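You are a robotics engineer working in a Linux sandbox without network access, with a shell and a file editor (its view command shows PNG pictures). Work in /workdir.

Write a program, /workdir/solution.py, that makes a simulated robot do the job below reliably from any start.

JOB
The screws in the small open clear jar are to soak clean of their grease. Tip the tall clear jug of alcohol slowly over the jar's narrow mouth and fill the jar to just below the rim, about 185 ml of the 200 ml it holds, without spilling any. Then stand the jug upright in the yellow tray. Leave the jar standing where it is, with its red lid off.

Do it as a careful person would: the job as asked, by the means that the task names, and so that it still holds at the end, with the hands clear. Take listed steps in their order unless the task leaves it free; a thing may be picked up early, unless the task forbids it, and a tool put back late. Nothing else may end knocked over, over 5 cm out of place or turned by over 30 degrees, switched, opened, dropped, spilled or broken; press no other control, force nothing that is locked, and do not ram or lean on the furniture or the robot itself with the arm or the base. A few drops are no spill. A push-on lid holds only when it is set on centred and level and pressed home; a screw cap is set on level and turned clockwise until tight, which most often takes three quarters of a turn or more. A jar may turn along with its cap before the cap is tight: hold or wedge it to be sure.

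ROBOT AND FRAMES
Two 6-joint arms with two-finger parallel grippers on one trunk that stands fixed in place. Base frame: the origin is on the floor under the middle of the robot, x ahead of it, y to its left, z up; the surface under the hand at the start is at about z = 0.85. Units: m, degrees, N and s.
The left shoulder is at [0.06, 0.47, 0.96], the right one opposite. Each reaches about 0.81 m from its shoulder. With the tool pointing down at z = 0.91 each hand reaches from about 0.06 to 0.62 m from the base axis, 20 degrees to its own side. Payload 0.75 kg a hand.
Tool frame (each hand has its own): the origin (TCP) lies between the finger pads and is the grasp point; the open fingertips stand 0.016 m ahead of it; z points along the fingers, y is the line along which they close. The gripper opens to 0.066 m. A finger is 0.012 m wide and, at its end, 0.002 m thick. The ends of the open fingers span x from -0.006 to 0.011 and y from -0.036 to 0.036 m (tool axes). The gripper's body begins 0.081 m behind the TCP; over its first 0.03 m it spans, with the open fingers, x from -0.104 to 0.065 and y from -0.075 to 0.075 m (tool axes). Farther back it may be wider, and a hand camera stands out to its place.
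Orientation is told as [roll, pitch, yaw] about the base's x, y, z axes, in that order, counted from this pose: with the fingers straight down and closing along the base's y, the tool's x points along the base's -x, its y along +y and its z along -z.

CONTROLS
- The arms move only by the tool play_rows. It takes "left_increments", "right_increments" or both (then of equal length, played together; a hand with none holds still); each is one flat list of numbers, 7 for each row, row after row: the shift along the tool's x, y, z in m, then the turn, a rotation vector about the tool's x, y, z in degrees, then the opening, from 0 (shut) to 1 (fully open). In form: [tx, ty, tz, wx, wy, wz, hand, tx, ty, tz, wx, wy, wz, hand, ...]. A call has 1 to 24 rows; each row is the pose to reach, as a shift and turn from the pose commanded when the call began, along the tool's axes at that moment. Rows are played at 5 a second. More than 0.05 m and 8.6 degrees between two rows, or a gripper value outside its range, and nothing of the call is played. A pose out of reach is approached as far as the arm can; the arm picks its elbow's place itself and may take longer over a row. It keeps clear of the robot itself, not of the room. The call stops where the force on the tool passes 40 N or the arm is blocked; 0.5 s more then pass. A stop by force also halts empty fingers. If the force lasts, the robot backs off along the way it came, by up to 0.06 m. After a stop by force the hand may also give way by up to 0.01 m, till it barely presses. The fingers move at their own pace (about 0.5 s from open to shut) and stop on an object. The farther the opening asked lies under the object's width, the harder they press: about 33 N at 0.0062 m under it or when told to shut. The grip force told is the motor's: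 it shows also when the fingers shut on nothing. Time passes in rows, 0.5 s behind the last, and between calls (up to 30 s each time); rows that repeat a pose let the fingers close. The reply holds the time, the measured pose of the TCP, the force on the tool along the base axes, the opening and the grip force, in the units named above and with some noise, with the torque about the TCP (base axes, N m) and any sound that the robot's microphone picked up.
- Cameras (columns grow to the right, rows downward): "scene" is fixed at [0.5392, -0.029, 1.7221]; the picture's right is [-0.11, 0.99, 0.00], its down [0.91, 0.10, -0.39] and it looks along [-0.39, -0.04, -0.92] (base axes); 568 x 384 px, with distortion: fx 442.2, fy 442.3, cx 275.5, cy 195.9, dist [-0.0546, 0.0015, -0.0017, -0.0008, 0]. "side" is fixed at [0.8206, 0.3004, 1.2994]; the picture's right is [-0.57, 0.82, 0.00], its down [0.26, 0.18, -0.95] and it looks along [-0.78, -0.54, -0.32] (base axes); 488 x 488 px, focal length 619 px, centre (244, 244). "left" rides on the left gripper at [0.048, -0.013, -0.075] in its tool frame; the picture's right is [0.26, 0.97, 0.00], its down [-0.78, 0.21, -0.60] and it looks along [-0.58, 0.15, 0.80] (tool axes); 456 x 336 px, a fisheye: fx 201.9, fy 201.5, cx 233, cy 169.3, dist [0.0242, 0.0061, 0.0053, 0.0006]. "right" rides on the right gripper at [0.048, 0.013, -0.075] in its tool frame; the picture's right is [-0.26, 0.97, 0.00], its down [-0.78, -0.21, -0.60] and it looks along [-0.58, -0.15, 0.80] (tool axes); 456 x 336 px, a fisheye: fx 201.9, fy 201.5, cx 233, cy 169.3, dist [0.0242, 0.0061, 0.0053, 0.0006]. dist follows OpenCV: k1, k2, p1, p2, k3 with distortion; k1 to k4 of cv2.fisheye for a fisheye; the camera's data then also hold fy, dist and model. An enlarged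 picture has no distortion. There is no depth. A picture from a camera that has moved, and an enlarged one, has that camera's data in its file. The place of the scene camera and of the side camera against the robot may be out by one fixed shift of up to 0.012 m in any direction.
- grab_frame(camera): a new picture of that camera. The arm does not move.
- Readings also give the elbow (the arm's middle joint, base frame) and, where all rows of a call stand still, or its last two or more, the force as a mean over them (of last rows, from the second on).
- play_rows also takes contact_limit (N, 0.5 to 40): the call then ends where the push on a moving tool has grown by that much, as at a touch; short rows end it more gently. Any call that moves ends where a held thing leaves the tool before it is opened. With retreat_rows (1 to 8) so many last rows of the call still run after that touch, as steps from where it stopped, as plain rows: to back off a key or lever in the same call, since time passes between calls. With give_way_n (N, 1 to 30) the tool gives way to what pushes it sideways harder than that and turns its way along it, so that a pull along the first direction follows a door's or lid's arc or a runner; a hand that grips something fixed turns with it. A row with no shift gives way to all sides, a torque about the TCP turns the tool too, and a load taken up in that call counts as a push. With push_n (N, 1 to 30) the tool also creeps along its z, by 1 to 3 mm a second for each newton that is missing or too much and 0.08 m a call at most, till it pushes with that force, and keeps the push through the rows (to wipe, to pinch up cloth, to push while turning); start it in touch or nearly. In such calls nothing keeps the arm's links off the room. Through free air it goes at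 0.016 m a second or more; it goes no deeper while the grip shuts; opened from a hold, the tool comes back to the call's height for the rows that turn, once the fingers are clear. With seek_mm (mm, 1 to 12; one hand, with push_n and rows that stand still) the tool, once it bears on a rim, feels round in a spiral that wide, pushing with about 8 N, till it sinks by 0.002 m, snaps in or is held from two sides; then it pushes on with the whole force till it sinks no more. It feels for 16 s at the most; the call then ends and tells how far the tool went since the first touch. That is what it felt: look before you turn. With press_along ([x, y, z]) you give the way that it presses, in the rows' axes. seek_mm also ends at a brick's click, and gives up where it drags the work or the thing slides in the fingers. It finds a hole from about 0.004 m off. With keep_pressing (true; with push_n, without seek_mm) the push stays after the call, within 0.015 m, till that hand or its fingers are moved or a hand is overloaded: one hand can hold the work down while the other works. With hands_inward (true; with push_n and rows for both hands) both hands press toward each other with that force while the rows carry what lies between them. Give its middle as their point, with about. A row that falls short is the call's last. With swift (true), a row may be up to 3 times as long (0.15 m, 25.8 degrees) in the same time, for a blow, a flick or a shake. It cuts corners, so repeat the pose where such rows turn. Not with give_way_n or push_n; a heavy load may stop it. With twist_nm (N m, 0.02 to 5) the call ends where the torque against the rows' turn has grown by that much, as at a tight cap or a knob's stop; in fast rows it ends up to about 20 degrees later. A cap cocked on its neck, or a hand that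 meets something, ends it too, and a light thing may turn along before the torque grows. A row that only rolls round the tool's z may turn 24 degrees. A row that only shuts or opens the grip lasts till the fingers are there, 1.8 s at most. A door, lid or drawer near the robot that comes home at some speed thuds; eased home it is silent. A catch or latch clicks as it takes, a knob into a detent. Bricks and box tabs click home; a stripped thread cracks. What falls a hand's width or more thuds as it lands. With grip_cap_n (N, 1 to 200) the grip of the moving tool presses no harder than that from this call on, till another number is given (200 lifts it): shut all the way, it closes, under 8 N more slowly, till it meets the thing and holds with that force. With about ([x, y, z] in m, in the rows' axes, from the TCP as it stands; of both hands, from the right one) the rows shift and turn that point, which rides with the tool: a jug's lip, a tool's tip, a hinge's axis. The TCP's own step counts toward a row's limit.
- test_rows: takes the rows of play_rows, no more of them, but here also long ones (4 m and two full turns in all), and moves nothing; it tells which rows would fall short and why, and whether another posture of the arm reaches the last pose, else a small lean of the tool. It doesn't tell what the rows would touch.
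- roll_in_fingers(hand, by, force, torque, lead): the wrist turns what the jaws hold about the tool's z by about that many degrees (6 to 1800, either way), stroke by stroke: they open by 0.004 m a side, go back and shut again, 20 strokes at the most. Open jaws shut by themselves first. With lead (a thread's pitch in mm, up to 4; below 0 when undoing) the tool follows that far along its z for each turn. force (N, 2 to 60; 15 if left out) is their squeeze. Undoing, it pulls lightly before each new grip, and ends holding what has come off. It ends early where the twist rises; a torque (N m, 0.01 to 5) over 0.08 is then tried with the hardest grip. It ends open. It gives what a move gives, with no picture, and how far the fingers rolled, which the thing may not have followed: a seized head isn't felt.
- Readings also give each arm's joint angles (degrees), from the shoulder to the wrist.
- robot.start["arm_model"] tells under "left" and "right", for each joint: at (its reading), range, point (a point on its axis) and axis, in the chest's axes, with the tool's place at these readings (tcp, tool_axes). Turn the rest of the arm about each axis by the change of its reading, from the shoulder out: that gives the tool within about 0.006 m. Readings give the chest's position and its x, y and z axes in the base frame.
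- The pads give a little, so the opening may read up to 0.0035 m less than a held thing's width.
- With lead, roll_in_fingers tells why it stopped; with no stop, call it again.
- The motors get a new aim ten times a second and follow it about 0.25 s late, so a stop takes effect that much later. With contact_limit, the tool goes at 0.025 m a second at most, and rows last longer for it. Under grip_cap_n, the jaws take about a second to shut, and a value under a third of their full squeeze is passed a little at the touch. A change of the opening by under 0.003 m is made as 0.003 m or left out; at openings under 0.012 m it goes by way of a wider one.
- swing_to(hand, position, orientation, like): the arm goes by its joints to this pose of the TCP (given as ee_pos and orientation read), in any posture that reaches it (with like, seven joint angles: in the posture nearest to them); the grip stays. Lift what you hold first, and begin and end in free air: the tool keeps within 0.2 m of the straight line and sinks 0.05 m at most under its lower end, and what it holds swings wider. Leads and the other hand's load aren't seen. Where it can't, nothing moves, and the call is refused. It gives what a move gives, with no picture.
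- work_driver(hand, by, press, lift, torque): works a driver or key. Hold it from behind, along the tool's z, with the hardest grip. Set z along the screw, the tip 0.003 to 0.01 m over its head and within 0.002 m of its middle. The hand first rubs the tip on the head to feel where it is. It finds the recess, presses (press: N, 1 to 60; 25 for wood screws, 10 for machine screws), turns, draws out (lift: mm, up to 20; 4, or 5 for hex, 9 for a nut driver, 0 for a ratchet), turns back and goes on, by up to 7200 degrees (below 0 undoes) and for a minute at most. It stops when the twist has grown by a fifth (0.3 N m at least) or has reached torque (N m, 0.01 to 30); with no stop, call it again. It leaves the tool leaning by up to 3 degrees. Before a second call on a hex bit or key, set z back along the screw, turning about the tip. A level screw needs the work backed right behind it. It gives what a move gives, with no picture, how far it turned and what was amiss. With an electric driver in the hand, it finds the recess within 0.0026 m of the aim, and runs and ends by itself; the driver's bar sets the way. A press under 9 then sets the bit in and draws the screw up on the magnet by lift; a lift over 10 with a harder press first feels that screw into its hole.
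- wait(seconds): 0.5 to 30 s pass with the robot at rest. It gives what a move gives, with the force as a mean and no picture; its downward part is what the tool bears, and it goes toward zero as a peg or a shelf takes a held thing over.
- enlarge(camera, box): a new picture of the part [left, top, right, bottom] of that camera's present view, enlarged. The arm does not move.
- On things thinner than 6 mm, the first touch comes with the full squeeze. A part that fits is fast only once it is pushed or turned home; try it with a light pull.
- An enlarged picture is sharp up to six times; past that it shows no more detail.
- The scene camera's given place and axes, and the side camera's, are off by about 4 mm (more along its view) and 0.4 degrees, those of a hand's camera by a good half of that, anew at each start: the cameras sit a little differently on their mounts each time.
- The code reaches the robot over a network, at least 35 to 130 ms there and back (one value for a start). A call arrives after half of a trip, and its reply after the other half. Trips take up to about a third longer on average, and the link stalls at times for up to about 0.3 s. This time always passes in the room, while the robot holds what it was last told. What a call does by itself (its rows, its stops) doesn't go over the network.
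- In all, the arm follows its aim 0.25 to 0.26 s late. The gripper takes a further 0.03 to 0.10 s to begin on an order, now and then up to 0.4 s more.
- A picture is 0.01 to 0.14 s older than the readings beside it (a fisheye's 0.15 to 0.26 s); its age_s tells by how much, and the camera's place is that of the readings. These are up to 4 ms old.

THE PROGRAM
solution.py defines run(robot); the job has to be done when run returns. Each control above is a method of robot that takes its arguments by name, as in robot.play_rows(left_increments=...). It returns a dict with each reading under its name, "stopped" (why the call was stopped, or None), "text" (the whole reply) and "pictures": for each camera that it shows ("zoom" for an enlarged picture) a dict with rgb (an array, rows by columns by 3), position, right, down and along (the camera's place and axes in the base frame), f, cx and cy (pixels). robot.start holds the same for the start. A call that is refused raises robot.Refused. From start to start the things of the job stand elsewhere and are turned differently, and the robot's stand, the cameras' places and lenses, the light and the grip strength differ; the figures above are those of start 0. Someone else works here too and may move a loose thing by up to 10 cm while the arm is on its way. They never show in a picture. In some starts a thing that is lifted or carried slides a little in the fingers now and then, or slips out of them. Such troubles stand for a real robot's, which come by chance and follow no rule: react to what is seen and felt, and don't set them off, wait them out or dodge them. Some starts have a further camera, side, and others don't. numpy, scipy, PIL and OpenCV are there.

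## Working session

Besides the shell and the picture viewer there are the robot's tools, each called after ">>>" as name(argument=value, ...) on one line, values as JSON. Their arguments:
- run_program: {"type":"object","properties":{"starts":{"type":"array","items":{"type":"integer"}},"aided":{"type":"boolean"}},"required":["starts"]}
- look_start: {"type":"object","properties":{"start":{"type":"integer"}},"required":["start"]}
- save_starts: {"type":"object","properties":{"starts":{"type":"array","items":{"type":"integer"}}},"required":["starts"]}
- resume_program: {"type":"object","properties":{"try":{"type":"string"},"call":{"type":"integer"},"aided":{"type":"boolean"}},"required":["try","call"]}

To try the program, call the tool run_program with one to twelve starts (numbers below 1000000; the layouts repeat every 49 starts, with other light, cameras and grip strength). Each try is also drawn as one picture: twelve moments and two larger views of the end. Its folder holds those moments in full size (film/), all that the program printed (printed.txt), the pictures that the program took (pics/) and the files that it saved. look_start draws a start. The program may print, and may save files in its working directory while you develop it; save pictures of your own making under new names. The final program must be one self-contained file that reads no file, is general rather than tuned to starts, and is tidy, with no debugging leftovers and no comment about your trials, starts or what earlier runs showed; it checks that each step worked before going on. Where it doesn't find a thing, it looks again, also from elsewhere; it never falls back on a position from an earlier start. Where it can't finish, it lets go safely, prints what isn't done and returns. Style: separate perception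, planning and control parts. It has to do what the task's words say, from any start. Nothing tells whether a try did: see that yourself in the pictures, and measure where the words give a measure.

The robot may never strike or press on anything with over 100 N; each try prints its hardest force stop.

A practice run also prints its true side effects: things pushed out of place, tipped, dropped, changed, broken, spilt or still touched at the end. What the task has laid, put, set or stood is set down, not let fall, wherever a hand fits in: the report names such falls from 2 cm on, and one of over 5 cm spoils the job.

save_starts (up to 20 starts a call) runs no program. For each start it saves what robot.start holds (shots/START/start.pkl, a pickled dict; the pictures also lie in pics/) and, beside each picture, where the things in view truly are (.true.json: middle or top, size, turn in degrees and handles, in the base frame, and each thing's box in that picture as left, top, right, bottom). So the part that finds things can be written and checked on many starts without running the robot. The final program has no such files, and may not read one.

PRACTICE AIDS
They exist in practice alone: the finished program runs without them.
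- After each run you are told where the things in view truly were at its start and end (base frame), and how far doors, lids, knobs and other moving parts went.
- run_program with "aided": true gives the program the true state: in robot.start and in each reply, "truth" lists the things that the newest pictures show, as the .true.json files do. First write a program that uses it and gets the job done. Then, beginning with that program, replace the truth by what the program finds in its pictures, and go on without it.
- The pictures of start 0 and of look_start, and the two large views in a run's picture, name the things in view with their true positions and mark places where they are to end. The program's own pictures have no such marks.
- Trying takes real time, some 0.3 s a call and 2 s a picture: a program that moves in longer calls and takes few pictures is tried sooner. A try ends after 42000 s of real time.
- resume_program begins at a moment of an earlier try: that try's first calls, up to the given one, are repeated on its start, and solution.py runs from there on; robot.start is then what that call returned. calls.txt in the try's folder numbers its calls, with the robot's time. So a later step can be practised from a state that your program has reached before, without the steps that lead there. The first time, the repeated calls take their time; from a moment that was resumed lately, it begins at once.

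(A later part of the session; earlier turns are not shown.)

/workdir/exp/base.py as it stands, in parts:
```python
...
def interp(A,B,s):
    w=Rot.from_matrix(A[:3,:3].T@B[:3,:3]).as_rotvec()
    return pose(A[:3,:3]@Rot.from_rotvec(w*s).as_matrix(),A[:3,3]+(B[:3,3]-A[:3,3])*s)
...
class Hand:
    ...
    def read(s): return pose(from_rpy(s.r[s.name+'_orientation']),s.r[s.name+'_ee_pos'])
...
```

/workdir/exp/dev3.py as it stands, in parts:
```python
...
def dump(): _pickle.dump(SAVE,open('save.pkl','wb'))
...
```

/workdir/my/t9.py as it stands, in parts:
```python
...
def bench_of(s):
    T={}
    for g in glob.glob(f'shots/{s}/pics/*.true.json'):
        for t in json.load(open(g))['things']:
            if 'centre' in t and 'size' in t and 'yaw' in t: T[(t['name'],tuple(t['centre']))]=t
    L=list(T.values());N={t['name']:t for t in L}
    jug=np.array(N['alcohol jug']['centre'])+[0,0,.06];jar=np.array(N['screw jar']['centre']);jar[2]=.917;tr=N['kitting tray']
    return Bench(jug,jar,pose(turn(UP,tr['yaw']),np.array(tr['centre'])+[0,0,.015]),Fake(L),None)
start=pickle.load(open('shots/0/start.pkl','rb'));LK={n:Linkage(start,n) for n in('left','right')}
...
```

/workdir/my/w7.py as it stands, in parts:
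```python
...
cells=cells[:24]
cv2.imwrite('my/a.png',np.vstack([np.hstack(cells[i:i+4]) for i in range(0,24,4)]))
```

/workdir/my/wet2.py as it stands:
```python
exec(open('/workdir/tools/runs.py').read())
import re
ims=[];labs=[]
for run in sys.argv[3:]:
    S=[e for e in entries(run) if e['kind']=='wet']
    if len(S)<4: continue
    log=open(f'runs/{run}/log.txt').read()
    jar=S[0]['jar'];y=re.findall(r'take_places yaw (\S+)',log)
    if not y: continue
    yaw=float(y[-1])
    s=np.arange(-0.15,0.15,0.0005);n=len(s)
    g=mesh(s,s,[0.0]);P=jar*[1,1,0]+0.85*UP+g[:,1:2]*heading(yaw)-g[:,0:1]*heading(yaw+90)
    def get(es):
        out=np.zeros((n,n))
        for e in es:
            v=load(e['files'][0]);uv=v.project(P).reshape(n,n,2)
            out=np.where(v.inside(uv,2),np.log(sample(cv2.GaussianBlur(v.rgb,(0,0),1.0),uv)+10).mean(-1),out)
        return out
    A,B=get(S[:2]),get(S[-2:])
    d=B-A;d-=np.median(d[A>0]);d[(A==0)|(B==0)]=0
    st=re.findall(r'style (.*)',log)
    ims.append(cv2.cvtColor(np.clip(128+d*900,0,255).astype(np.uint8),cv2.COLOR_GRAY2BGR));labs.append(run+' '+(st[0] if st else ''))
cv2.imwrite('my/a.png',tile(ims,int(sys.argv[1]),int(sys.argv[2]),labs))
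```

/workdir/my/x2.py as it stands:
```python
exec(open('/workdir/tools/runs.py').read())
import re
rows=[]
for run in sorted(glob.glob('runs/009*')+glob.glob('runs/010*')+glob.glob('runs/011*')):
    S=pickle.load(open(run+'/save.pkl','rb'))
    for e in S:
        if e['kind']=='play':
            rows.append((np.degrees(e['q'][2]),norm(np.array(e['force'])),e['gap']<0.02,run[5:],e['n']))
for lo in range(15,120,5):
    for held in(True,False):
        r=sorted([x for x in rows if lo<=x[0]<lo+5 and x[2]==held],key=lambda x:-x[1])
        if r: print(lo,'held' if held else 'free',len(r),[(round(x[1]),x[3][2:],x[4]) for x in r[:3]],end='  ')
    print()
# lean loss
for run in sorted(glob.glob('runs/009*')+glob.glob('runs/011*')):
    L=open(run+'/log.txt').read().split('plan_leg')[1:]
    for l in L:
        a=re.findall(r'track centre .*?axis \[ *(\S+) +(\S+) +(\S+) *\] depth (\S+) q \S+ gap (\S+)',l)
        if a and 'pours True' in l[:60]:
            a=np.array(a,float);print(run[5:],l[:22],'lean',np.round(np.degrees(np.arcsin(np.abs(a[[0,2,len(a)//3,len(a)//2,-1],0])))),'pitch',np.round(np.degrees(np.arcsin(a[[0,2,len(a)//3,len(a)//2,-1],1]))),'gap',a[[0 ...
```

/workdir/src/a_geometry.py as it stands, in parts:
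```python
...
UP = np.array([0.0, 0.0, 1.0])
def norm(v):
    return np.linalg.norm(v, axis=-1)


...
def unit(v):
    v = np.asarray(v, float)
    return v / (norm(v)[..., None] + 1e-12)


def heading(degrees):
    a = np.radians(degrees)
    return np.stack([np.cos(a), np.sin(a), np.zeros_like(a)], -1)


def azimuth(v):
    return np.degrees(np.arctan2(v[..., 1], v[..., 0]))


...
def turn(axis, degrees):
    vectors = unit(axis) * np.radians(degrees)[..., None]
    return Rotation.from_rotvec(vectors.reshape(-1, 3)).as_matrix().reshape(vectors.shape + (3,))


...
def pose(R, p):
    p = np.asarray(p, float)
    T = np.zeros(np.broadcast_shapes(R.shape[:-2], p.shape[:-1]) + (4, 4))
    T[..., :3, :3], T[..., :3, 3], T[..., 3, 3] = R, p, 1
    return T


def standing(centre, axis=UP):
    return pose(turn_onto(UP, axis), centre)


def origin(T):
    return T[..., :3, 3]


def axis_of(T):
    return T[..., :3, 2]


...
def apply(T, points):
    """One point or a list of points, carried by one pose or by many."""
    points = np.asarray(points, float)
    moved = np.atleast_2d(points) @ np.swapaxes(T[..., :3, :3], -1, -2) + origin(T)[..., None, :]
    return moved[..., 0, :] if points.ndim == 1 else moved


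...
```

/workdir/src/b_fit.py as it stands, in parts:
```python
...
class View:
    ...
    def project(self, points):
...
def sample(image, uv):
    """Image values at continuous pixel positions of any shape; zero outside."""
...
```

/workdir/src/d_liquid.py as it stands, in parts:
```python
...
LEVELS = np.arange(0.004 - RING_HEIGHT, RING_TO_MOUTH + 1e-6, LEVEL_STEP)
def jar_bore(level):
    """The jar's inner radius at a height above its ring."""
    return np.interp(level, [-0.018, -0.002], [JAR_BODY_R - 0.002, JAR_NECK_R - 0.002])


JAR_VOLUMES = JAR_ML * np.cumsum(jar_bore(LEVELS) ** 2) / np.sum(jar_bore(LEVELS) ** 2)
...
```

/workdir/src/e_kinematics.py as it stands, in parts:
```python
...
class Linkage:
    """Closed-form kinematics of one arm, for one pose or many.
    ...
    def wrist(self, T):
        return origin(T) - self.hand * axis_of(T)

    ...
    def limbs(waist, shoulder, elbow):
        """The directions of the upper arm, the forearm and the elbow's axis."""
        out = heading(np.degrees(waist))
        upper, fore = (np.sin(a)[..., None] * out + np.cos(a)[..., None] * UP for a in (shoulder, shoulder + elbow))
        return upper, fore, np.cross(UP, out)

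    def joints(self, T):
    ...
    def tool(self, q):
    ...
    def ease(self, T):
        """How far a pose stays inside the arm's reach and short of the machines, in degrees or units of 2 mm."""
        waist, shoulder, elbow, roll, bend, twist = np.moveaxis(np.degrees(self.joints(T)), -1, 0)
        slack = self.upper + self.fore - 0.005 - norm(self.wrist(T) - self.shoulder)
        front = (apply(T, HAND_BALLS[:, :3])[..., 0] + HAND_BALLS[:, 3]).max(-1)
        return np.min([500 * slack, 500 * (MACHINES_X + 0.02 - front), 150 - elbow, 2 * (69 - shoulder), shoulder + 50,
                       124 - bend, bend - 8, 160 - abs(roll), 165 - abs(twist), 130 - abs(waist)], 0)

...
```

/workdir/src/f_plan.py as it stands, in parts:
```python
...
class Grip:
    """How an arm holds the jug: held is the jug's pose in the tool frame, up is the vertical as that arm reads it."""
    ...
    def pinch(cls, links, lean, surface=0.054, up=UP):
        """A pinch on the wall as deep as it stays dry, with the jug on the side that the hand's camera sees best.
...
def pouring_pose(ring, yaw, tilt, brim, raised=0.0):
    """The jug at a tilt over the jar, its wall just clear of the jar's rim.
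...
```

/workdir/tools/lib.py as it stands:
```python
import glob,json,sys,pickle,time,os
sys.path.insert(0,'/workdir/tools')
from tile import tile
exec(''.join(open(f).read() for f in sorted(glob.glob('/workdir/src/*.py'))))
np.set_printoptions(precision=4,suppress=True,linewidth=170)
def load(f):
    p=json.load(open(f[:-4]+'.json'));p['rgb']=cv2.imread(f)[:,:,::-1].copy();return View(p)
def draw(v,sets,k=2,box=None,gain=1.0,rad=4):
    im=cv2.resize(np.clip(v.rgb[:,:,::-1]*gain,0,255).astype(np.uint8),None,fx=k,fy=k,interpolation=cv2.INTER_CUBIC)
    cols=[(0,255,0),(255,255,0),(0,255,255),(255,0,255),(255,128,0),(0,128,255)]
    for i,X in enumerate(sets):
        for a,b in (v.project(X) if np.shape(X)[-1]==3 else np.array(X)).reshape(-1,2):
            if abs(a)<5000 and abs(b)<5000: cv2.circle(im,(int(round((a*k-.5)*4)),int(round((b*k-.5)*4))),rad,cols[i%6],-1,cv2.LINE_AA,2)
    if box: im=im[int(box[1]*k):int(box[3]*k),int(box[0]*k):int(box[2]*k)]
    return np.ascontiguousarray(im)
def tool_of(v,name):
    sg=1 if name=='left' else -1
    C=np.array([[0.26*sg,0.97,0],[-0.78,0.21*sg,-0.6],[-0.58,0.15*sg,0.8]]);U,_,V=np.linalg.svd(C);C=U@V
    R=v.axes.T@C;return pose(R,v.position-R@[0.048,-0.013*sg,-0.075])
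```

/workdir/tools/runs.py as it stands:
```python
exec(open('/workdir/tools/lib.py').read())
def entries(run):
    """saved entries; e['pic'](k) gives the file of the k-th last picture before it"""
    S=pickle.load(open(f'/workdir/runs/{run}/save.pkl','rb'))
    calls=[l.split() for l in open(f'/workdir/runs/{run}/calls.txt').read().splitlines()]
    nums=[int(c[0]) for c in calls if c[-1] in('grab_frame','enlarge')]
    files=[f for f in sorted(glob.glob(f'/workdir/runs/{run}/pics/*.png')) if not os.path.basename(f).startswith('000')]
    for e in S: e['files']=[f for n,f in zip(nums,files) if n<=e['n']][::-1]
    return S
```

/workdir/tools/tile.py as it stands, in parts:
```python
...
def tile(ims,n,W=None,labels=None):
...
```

```bash
cd /workdir; cat > my/x3.py <<'E'
src=open('my/t9.py').read().split("if __name__")[0];exec(src)
print(LK['left'].upper,LK['left'].fore,LK['left'].hand,start['arm_model']['left']['range'])
B=sorted([(s,bench_of(s)) for s in range(39)],key=lambda x:-min(norm((x[1].jar-L.shoulder)[:2]) for L in LK.values()))
for s,b in B[:16]:
    name=min(LK,key=lambda n:norm((b.jar-LK[n].shoulder)[:2]))
    L=LK[name];o=LK['left' if name=='right' else 'right'];txt=''
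    for lean,psi in((0,0),(0,40),(10,0),(10,40),(20,0),(20,40),(30,0)):
        g=Grip.pinch(L,lean);ring=standing(b.jar);tilts=np.linspace(50,82,8)
        az=azimuth(L.shoulder-b.jar);best={2:0,3:0}
        for d in range(-100,101,5):
          for sg in(1,-1):
            yaw=az+d
            jugs=pouring_pose(ring,yaw,tilts,52)@pose(turn(UP,sg*psi),np.zeros(3));T=g.tool(jugs);q=np.degrees(L.joints(T))
            rate=np.abs(np.diff(q,axis=0)).max()/(tilts[1]-tilts[0])
            if L.ease(T).min()>=0:
                for r in best:
                    if rate<=r: best[r]=max(best[r],q[:,2].min())
        txt+=' | L%d p%d %2d %2d'%(lean,psi,best[2],best[3])
    print('%2d'%s,'%.2f %5.2f d %.3f'%(*b.jar[:2],norm((b.jar-L.shoulder)[:2])),name[0],txt)
print([round(min(norm((x[1].jar-L.shoulder)[:2]) for L in LK.values()),2) for x in B])
E
python my/x3.py; sed -i 's/if a and .pours True. in l\[:60\]/if len(a)>3 and "pours True" in l[:60]/; s/^for lo in range(15,120,5)/for lo in []/' my/x2.py; python my/x2.py | tail -32
```

```text
0.30590882628652605 0.2998945981507503 0.19972185659060954 [[-175.0, 175.0], [-104.0, 70.0], [0.0, 0.0], [2.0, 178.0], [-175.0, 175.0], [-105.0, 126.0], [-175.0, 175.0]]
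 1 0.50  0.02 d 0.631 l  | L0 p0  0 18 | L0 p40 32 35 | L10 p0 26 30 | L10 p40 45 49 | L20 p0 38 40 | L20 p40 56 59 | L30 p0 49 50
27 0.53 -0.05 d 0.629 r  | L0 p0  0 19 | L0 p40 35 36 | L10 p0 27 31 | L10 p40 46 50 | L20 p0 39 41 | L20 p40 57 60 | L30 p0 49 51
21 0.49 -0.01 d 0.627 r  | L0 p0  0 22 | L0 p40 36 37 | L10 p0 28 32 | L10 p40 47 51 | L20 p0 40 42 | L20 p40 57 60 | L30 p0 50 51
 2 0.46  0.00 d 0.613 l  | L0 p0 26 32 | L0 p40 44 44 | L10 p0 37 40 | L10 p40 53 57 | L20 p0 47 49 | L20 p40 63 65 | L30 p0 56 57
16 0.45  0.01 d 0.603 l  | L0 p0 33 38 | L0 p40 50 50 | L10 p0 42 45 | L10 p40 57 60 | L20 p0 51 53 | L20 p40 66 69 | L30 p0 60 61
11 0.48  0.05 d 0.597 l  | L0 p0 37 41 | L0 p40 52 52 | L10 p0 45 48 | L10 p40 59 62 | L20 p0 54 55 | L20 p40 68 70 | L30 p0 62 63
15 0.47 -0.04 d 0.595 r  | L0 p0 38 43 | L0 p40 53 53 | L10 p0 46 49 | L10 p40 60 63 | L20 p0 55 56 | L20 p40 69 71 | L30 p0 63 64
24 0.46  0.04 d 0.590 l  | L0 p0 41 45 | L0 p40 55 55 | L10 p0 48 51 | L10 p40 62 65 | L20 p0 56 58 | L20 p40 70 73 | L30 p0 64 65
29 0.45  0.03 d 0.588 l  | L0 p0 42 46 | L0 p40 56 56 | L10 p0 50 52 | L10 p40 62 66 | L20 p0 57 59 | L20 p40 71 73 | L30 p0 65 66
13 0.44 -0.03 d 0.579 r  | L0 p0 46 50 | L0 p40 59 59 | L10 p0 53 55 | L10 p40 65 69 | L20 p0 59 62 | L20 p40 74 76 | L30 p0 67 69
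32 0.46  0.06 d 0.573 l  | L0 p0 48 52 | L0 p40 61 61 | L10 p0 54 57 | L10 p40 67 70 | L20 p0 61 64 | L20 p40 75 78 | L30 p0 69 70
37 0.47  0.07 d 0.570 l  | L0 p0 50 53 | L0 p40 62 63 | L10 p0 55 59 | L10 p40 68 71 | L20 p0 62 65 | L20 p40 76 79 | L30 p0 70 72
25 0.44  0.04 d 0.568 l  | L0 p0 51 54 | L0 p40 63 64 | L10 p0 56 59 | L10 p40 69 72 | L20 p0 63 66 | L20 p40 77 79 | L30 p0 70 72
 7 0.55  0.18 d 0.566 l  | L0 p0 52 55 | L0 p40 64 65 | L10 p0 57 60 | L10 p40 69 72 | L20 p0 64 66 | L20 p40 77 80 | L30 p0 71 73
20 0.40  0.01 d 0.566 l  | L0 p0 52 55 | L0 p40 64 65 | L10 p0 57 60 | L10 p40 70 73 | L20 p0 64 66 | L20 p40 78 80 | L30 p0 71 73
14 0.47  0.08 d 0.565 l  | L0 p0 52 55 | L0 p40 64 65 | L10 p0 57 60 | L10 p40 70 73 | L20 p0 64 66 | L20 p40 78 80 | L30 p0 71 73
[np.float64(0.63), np.float64(0.63), np.float64(0.63), np.float64(0.61), np.float64(0.6), np.float64(0.6), np.float64(0.59), np.float64(0.59), np.float64(0.59), np.float64(0.58), np.float64(0.57), np.float64(0.57), np.float64(0.57), np.float64(0.57), np.float64(0.57), np.float64(0.57), np.float64(0.55), np.float64(0.55), np.float64(0.55), np.float64(0.55), np.float64(0.54), np.float64(0.54), np.float64(0.54), np.float64(0.54), np.float64(0.53), np.float64(0.53), np.float64(0.53), np.float64(0.53), np.float64(0.52), np.float64(0.52), np.float64(0.52), np.float64(0.52), np.float64(0.51), np.float64(0.51), np.float64(0.49), np.float64(0.49), np.float64(0.49), np.float64(0.47), np.float64(0.47)]
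009_start0  right lean 20 pours T lean [15. 15. 15. 15. 14.] pitch [2. 1. 1. 1. 0.] gap [0.0033 0.003 ] depth [29.1 29.4]
009_start0  right lean 20 pours T lean [18. 19. 18. 18. 17.] pitch [3. 2. 2. 2. 2.] gap [0.0036 0.0033] depth [24.8 25. ]
009_start0  right lean 20 pours T lean [17. 15. 15. 15. 15.] pitch [ 2. -0. -0. -1. -0.] gap [0.0036 0.003 ] depth [30.8 30.5]
009_start0  right lean 20 pours T lean [19. 17. 16. 16. 16.] pitch [-0. -0.  0.  0. -0.] gap [0.005 0.003] depth [28.5 29.5]
009_start0  right lean 20 pours T lean [18. 18. 17. 17. 17.] pitch [3. 3. 4. 4. 4.] gap [0.0046 0.0043] depth [36.4 31.3]
009_start0  right lean 20 pours T lean [19. 19. 18. 18. 17.] pitch [-1. -1.  0.  1.  0.] gap [0.0059 0.005 ] depth [29.2 29.5]
009_start12  left lean 0 pours Tru lean [1. 1. 2. 2. 2.] pitch [2. 2. 2. 2. 2.] gap [0.0042 0.0025] depth [33.7 16.8]
009_start20  right lean 20 pours T lean [20. 21. 19. 20. 17.] pitch [-3. -2.  1.  1. -1.] gap [0.0051 0.0038] depth [29.  29.8]
009_start3  left lean 20 pours Tr lean [20. 20. 20. 19. 20.] pitch [1. 1. 1. 0. 0.] gap [0.0032 0.003 ] depth [32.5 25.2]
009_start3  left lean 10 pours Tr lean [10. 10. 10. 10. 10.] pitch [1. 1. 1. 1. 1.] gap [0.0027 0.0027] depth [31.6 31.2]
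009_start3  left lean 10 pours Tr lean [10.  9.  9. 10.  9.] pitch [1. 2. 2. 2. 2.] gap [0.0029 0.0029] depth [32.1 31.6]
009_start3  left lean 10 pours Tr lean [9. 9. 9. 9. 9.] pitch [2. 2. 2. 1. 2.] gap [0.0042 0.0038] depth [32.9 31.9]
009_start4  right lean 0 pours Tr lean [1. 1. 0. 0. 4.] pitch [-0. -0. -0.  0. -2.] gap [0.0027 0.0023] depth [32.1 30.3]
009_start9  right lean 10 pours T lean [9. 9. 8. 8. 9.] pitch [-3. -3. -3. -3. -3.] gap [0.0026 0.0026] depth [34.2 32.9]
009_start9  right lean 10 pours T lean [10.  9.  9.  9.  6.] pitch [-3. -3. -3. -3. -2.] gap [0.0034 0.0026] depth [31.5 12.4]
009_start9  right lean 10 pours T lean [10.  9.  9.  9.  9.] pitch [-1. -1. -1. -1. -1.] gap [0.0031 0.0031] depth [34.3 32.5]
009_start9  right lean 10 pours T lean [11. 11. 10. 10. 10.] pitch [-3. -3. -3. -3. -6.] gap [0.0031 0.0026] depth [33.5 42.7]
009_start9  right lean 10 pours T lean [10. 10. 10. 10. 10.] pitch [-1. -1. -1. -1. -1.] gap [0.0042 0.0042] depth [31.2 31.2]
009_start9  right lean 10 pours T lean [10.  9.  7.  7.  8.] pitch [-1. -1. -2. -2. -2.] gap [0.0036 0.0029] depth [32.9 31.9]
009_start9  right lean 10 pours T lean [10.  9.  9.  9.  9.] pitch [-1. -1. -1. -1. -1.] gap [0.0042 0.0042] depth [32.2 32.1]
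011_start0  right lean 20 pours T lean [14. 14. 13. 12. 13.] pitch [3. 2. 2. 2. 1.] gap [0.0033 0.0026] depth [29.  29.2]
011_start1  left lean 30 pours Tr lean [30. 24. 24. 22. 18.] pitch [ 1.  2.  1. -4. -2.] gap [0.0101 0.005 ] depth [26.8 25.4]
011_start102  right lean 0 pours Tr lean [1. 1. 3. 3. 3.] pitch [ 0.  0. -2. -2. -2.] gap [0.0027 0.0022] depth [30.6 16.4]
011_start12  left lean 0 pours Tru lean [1. 2. 2. 2. 3.] pitch [0. 1. 1. 1. 2.] gap [0.0042 0.0039] depth [35.4 31.8]
011_start2  right lean 30 pours T lean [29. 20. 14. 14. 13.] pitch [-1. -2.  5.  5.  3.] gap [0.0095 0.0042] depth [25.3 23.1]
011_start20  right lean 20 pours T lean [20. 20. 18. 17. 11.] pitch [-2. -1. -1. -0. -0.] gap [0.0056 0.0037] depth [28.8 28.3]
011_start21  right lean 30 pours T lean [26. 26. 25. 25. 25.] pitch [4. 4. 4. 4. 4.] gap [0.0053 0.0046] depth [23.7 23.6]
011_start25  right lean 30 pours T lean [29. 28. 27. 27. 26.] pitch [-1. -1. -1. -0.  4.] gap [0.0076 0.006 ] depth [25.2 24.9]
011_start3  left lean 30 pours Tr lean [29. 29. 28. 28. 28.] pitch [ 1.  0. -4. -4. -4.] gap [0.007  0.0061] depth [25.4 24.5]
011_start4  right lean 0 pours Tr lean [1. 1. 1. 1. 1.] pitch [-0. -1. -1. -0. -1.] gap [0.0027 0.0025] depth [32.7 32.7]
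011_start494  right lean 0 pours Tr lean [1. 1. 1. 1. 2.] pitch [-0. -1. -0. -0. -0.] gap [0.0029 0.0025] depth [33.7 33.6]
011_start9  right lean 10 pours T lean [10. 10.  8.  7.  8.] pitch [-2. -2. -2. -2. -2.] gap [0.0036 0.0023] depth [30.1 19.8]
```

```bash
cd /workdir; cat > my/x4.py <<'E'
exec(open('/workdir/tools/runs.py').read())
# usage: x4.py which(0 first level,1 last level,2 calm) runs...
def rect(v,ring,k,x=0.04,lo=-0.05,hi=0.026):
    up=axis_of(ring);side=unit(np.cross(up,v.position-origin(ring)))
    xs=np.arange(-x,x,0.001/k);zs=np.arange(hi,lo,-0.001/k)
    P=origin(ring)+zs[:,None,None]*up+xs[None,:,None]*side
    return sample(v.rgb,v.project(P))
ims=[];labs=[];k=5;which=int(sys.argv[1])
for run in sys.argv[2:]:
  S=entries(run);Ls=[e for e in S if e['kind']=='level']
  if not Ls: continue
  l=Ls[0] if which==0 else Ls[-1]
  e=[e for e in S if e['kind']=='calm'][-1] if which==2 else l
  v=load(e['files'][0]);ring=e['ring']
  im=rect(v,ring,k);im=np.clip(im[:,:,::-1]*170/np.percentile(im,80),0,255).astype(np.uint8).copy()
  for z in range(-45,26,5):
      y=int((26-z)*k);cv2.line(im,(0,y),(8,y),(0,255,0),1);cv2.putText(im,str(z),(9,y+4),0,0.35,(0,255,0))
  z=np.interp(l['result'][0],JAR_VOLUMES,LEVELS);y=int((26-z*1000)*k);r=jar_bore(z)*1000
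  for s in(-1,1): cv2.line(im,(int((40+s*(r+1))*k),y),(int((40+s*(r+7))*k),y),(255,255,0),1)
  ims.append(im);labs.append(run[4:]+' %.0f'%l['result'][0])
cv2.imwrite('my/a.png',tile(ims,4,400,labs))
E
python my/x4.py 2 $(ls runs | grep ^011)
```

```text
(no output)
```

View /workdir/my/a.png

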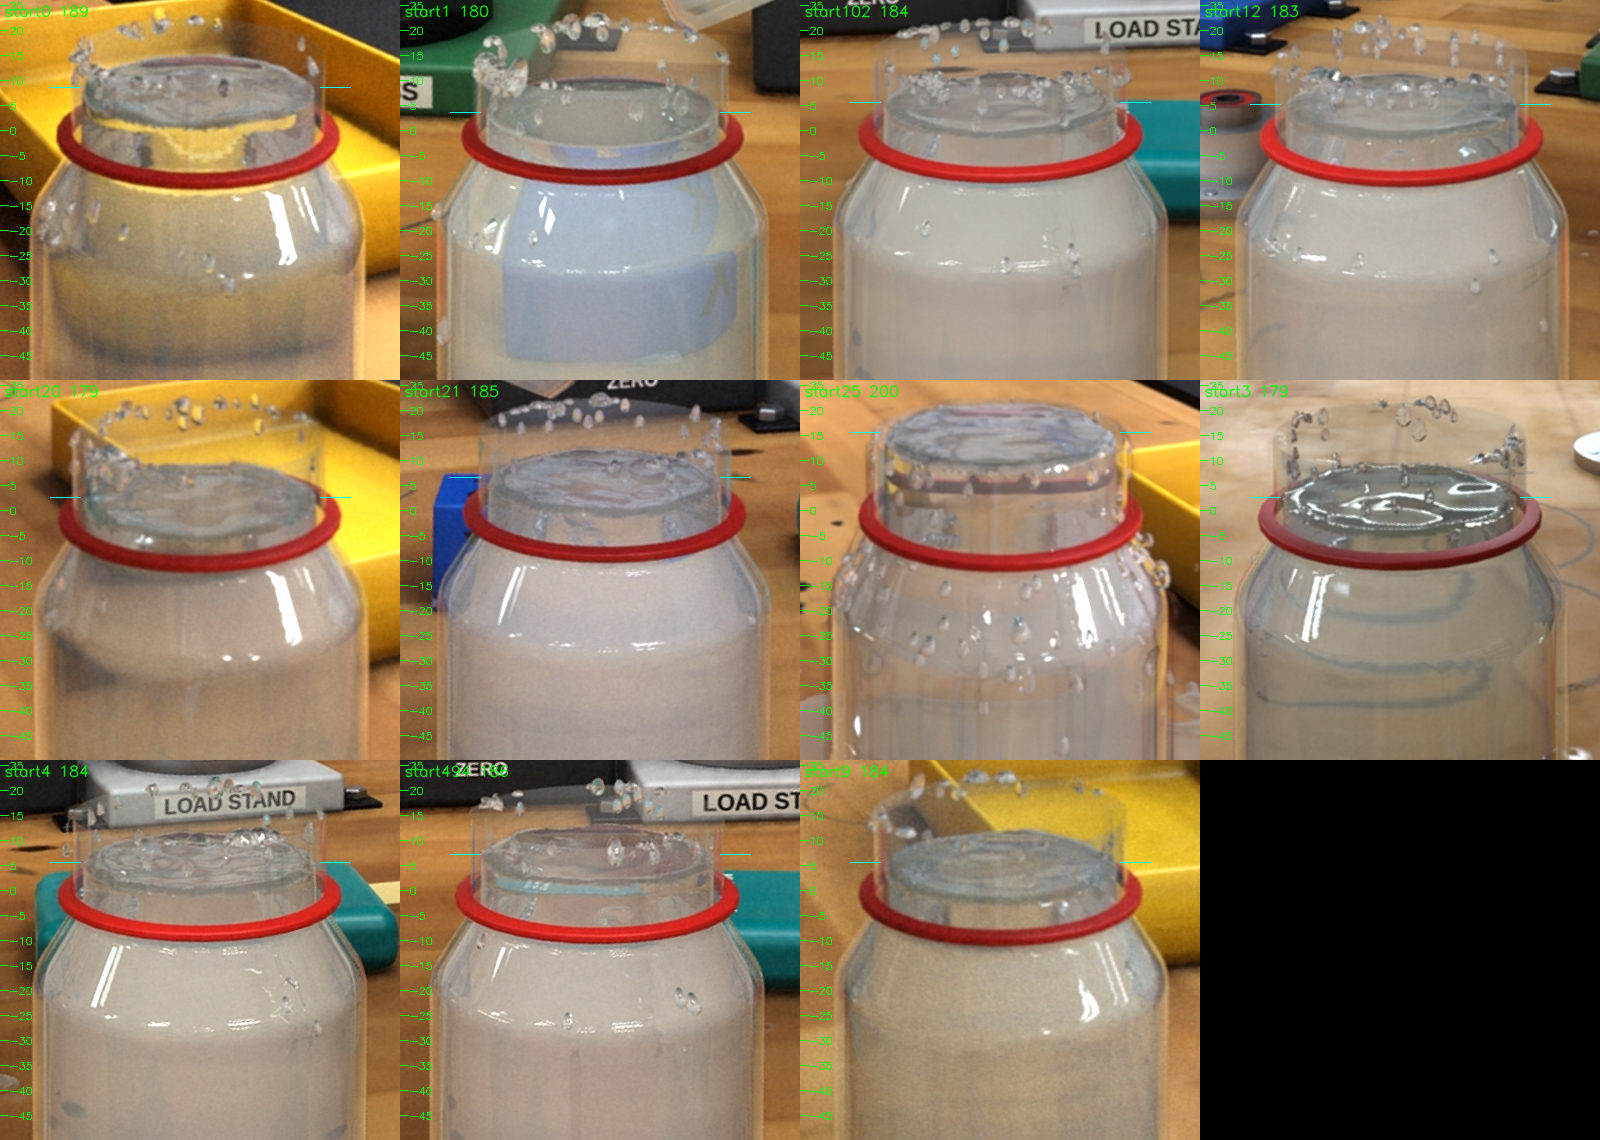

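```bash
cd /workdir; python my/wet2.py 4 400 $(ls runs | grep ^011); cat > my/x5.py <<'E'
exec(open('/workdir/tools/runs.py').read())
start=pickle.load(open('shots/0/start.pkl','rb'));LK={n:Linkage(start,n) for n in('left','right')}
np.set_printoptions(precision=2,suppress=True,linewidth=200)
R=[]
for run in sorted(glob.glob('runs/009*')+glob.glob('runs/010*')+glob.glob('runs/011*')):
    S=pickle.load(open(run+'/save.pkl','rb'));prev={}
    for i,e in enumerate(S):
        if e['kind']!='play': continue
        L=LK[e['name']];c=np.degrees(np.vstack([e['c0'],e['c']]));q=np.degrees(e['q']);q0=np.degrees(e['q0'])
        T=L.tool(e['q'])
        held=e['gap']<0.012 and e['gap']>0.001
        if held and origin(T)[2]<0.962: continue
        # last sense of the command
        d=c[-1]-c[max(len(c)-5,0)];mono=np.all(np.diff(c[-5:],axis=0)*np.sign(d)>=-0.01,0)
        sense=np.where(mono&(np.abs(d)>0.3)&((q-q0)*np.sign(d)>0.5),np.sign(d),0)
        sh=L.shoulder;out=heading(q[0]);up,fo,ac=L.limbs(*e['q'][:3]);el=sh+L.upper*up;wr=L.wrist(T);com=apply(T,[0,-0.04*L.side*-1,0.045])
        R.append(dict(run=run[5:],name=e['name'],held=held,sense=sense,lag=c[-1]-q,q=q,r=[(p-sh)@out for p in(el,wr,origin(T))],n=e['n']))
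pickle.dump(R,open('my/lags.pkl','wb'))
for j in range(6):
  print('joint',j)
  for held in(False,True):
    for sg in(1,-1):
        r=[x for x in R if x['held']==held and x['sense'][j]==sg]
        y=np.array([x['lag'][j] for x in r]);reach=np.array([x['r'][2]-(x['r'][0] if j==2 else 0) for x in r])
        A=np.column_stack([np.ones(len(r)),reach-reach.mean()]);co=np.linalg.lstsq(A,y,rcond=None)[0]
        print('  held' if held else '  free',sg,len(r),'mean %.2f sd %.2f | at reach %.2f slope %.2f res %.2f'%(y.mean(),y.std(),reach.mean(),co[1],(y-A@co).std()))
E
python my/x5.py
```

```text
joint 0
  free 1 187 mean -0.21 sd 0.92 | at reach 0.33 slope 3.58 res 0.81
  free -1 253 mean 0.20 sd 0.71 | at reach 0.33 slope -3.34 res 0.55
  held 1 179 mean 0.07 sd 0.12 | at reach 0.54 slope 0.50 res 0.12
  held -1 143 mean -0.22 sd 0.11 | at reach 0.56 slope -0.12 res 0.11
joint 1
  free 1 312 mean 0.40 sd 0.35 | at reach 0.45 slope -1.84 res 0.32
  free -1 343 mean -0.94 sd 0.63 | at reach 0.29 slope -4.41 res 0.26
  held 1 138 mean -0.05 sd 0.36 | at reach 0.53 slope -1.53 res 0.34
  held -1 154 mean -2.33 sd 0.42 | at reach 0.51 slope -3.61 res 0.34
joint 2
  free 1 296 mean 0.26 sd 0.24 | at reach 0.30 slope 1.44 res 0.23
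  free -1 294 mean -0.48 sd 0.34 | at reach 0.32 slope 0.02 res 0.34
  held 1 302 mean 0.43 sd 0.29 | at reach 0.36 slope 0.65 res 0.29
  held -1 171 mean -0.53 sd 0.44 | at reach 0.35 slope -0.52 res 0.43
joint 3
  free 1 181 mean 0.16 sd 0.58 | at reach 0.37 slope 0.15 res 0.58
  free -1 213 mean -0.26 sd 0.48 | at reach 0.39 slope -0.03 res 0.48
  held 1 212 mean 0.94 sd 0.51 | at reach 0.56 slope 3.27 res 0.49
  held -1 170 mean 0.06 sd 0.46 | at reach 0.52 slope -0.58 res 0.46
joint 4
  free 1 343 mean 0.21 sd 0.23 | at reach 0.31 slope -0.64 res 0.22
  free -1 304 mean -0.37 sd 0.26 | at reach 0.45 slope -0.97 res 0.25
  held 1 185 mean 0.11 sd 0.29 | at reach 0.53 slope 0.47 res 0.29
  held -1 242 mean -0.46 sd 0.27 | at reach 0.53 slope -0.67 res 0.27
joint 5
  free 1 236 mean 0.12 sd 0.60 | at reach 0.38 slope 0.63 res 0.60
  free -1 254 mean -0.08 sd 0.74 | at reach 0.34 slope -0.81 res 0.73
  held 1 174 mean 0.13 sd 0.23 | at reach 0.55 slope -0.03 res 0.23
  held -1 250 mean -0.41 sd 0.30 | at reach 0.54 slope -1.23 res 0.29
```

View /workdir/my/a.png

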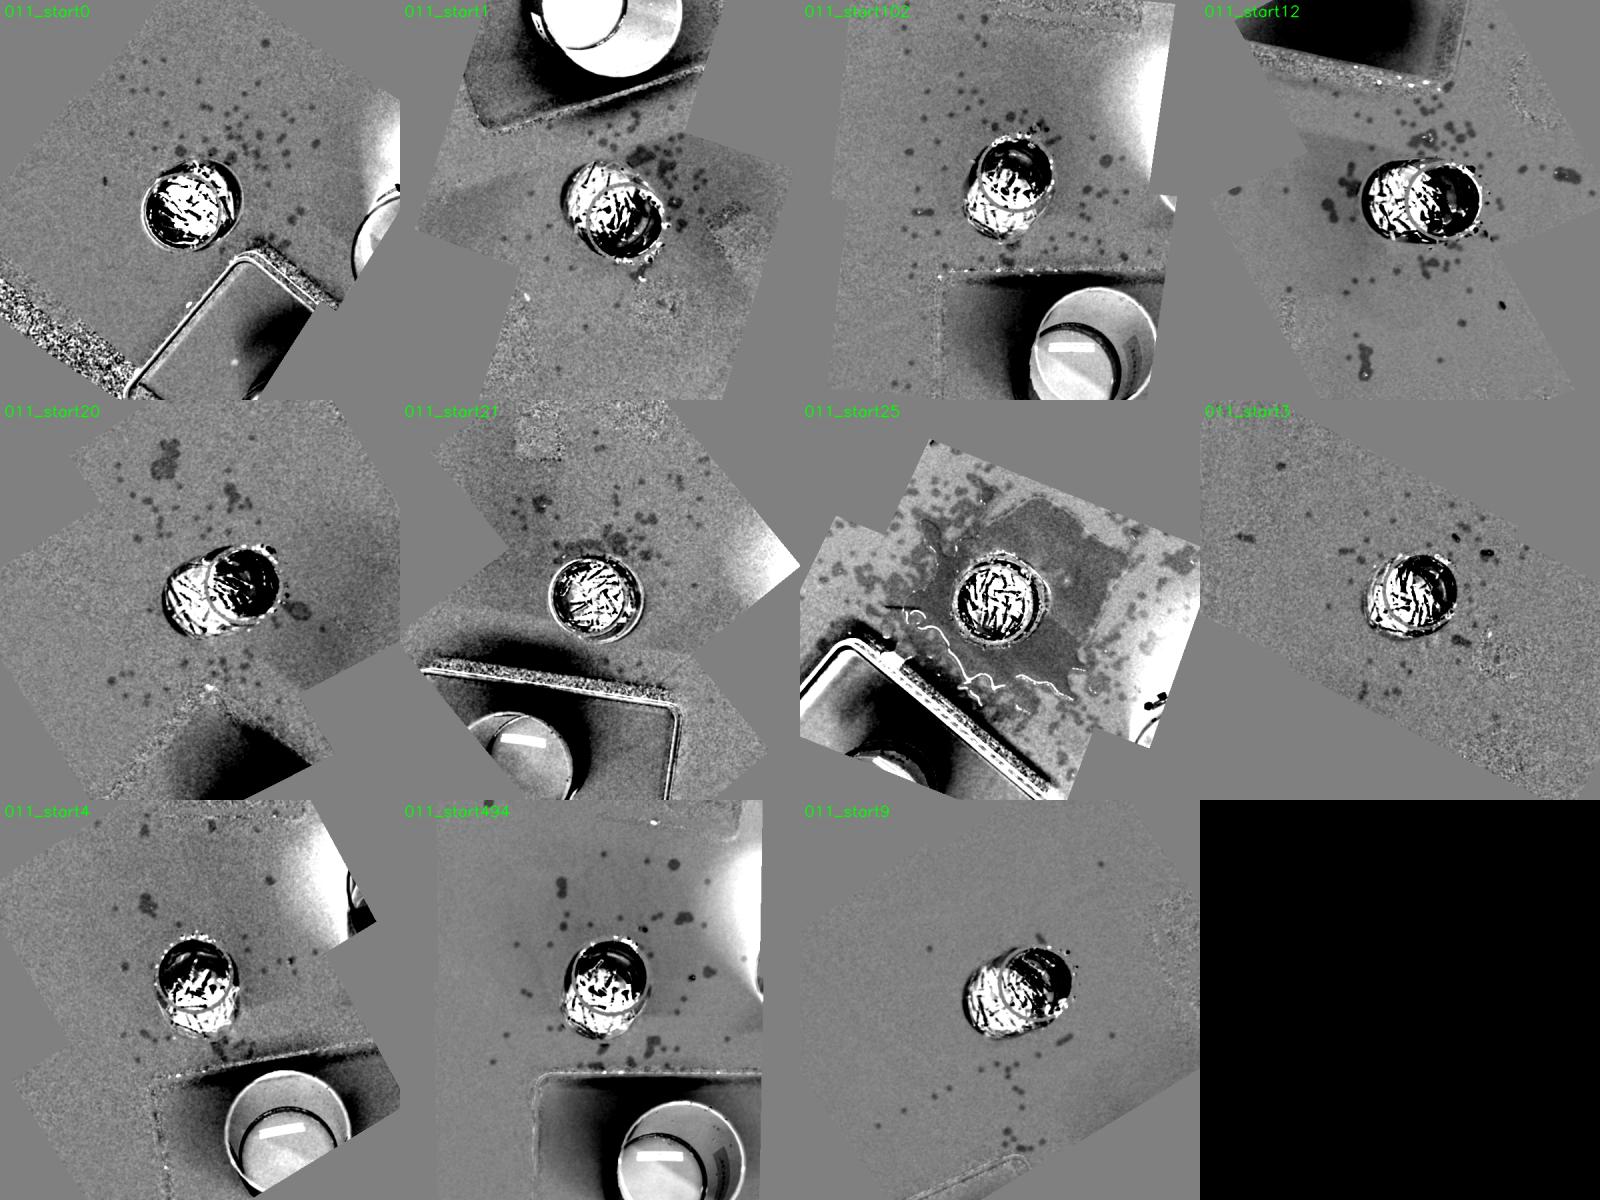

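```bash
cd /workdir; python my/wet2.py 4 400 010_start4 010_start53 010_start102 010_start151 010_start200 010_start249 010_start298 010_start347 010_start396 010_start445 010_start494 010_start543; ls runs/010_start4; cat runs/010_start4/printed.txt; grep -il spil -r runs --include=*.txt --include=*.json | head
```

```text
calls.txt
film
film.png
log.txt
pics
printed.txt
save.pkl
solution.py
Starting again, because the jug has slid in the fingers
Done: the jar is filled and the jug stands in the tray.
```

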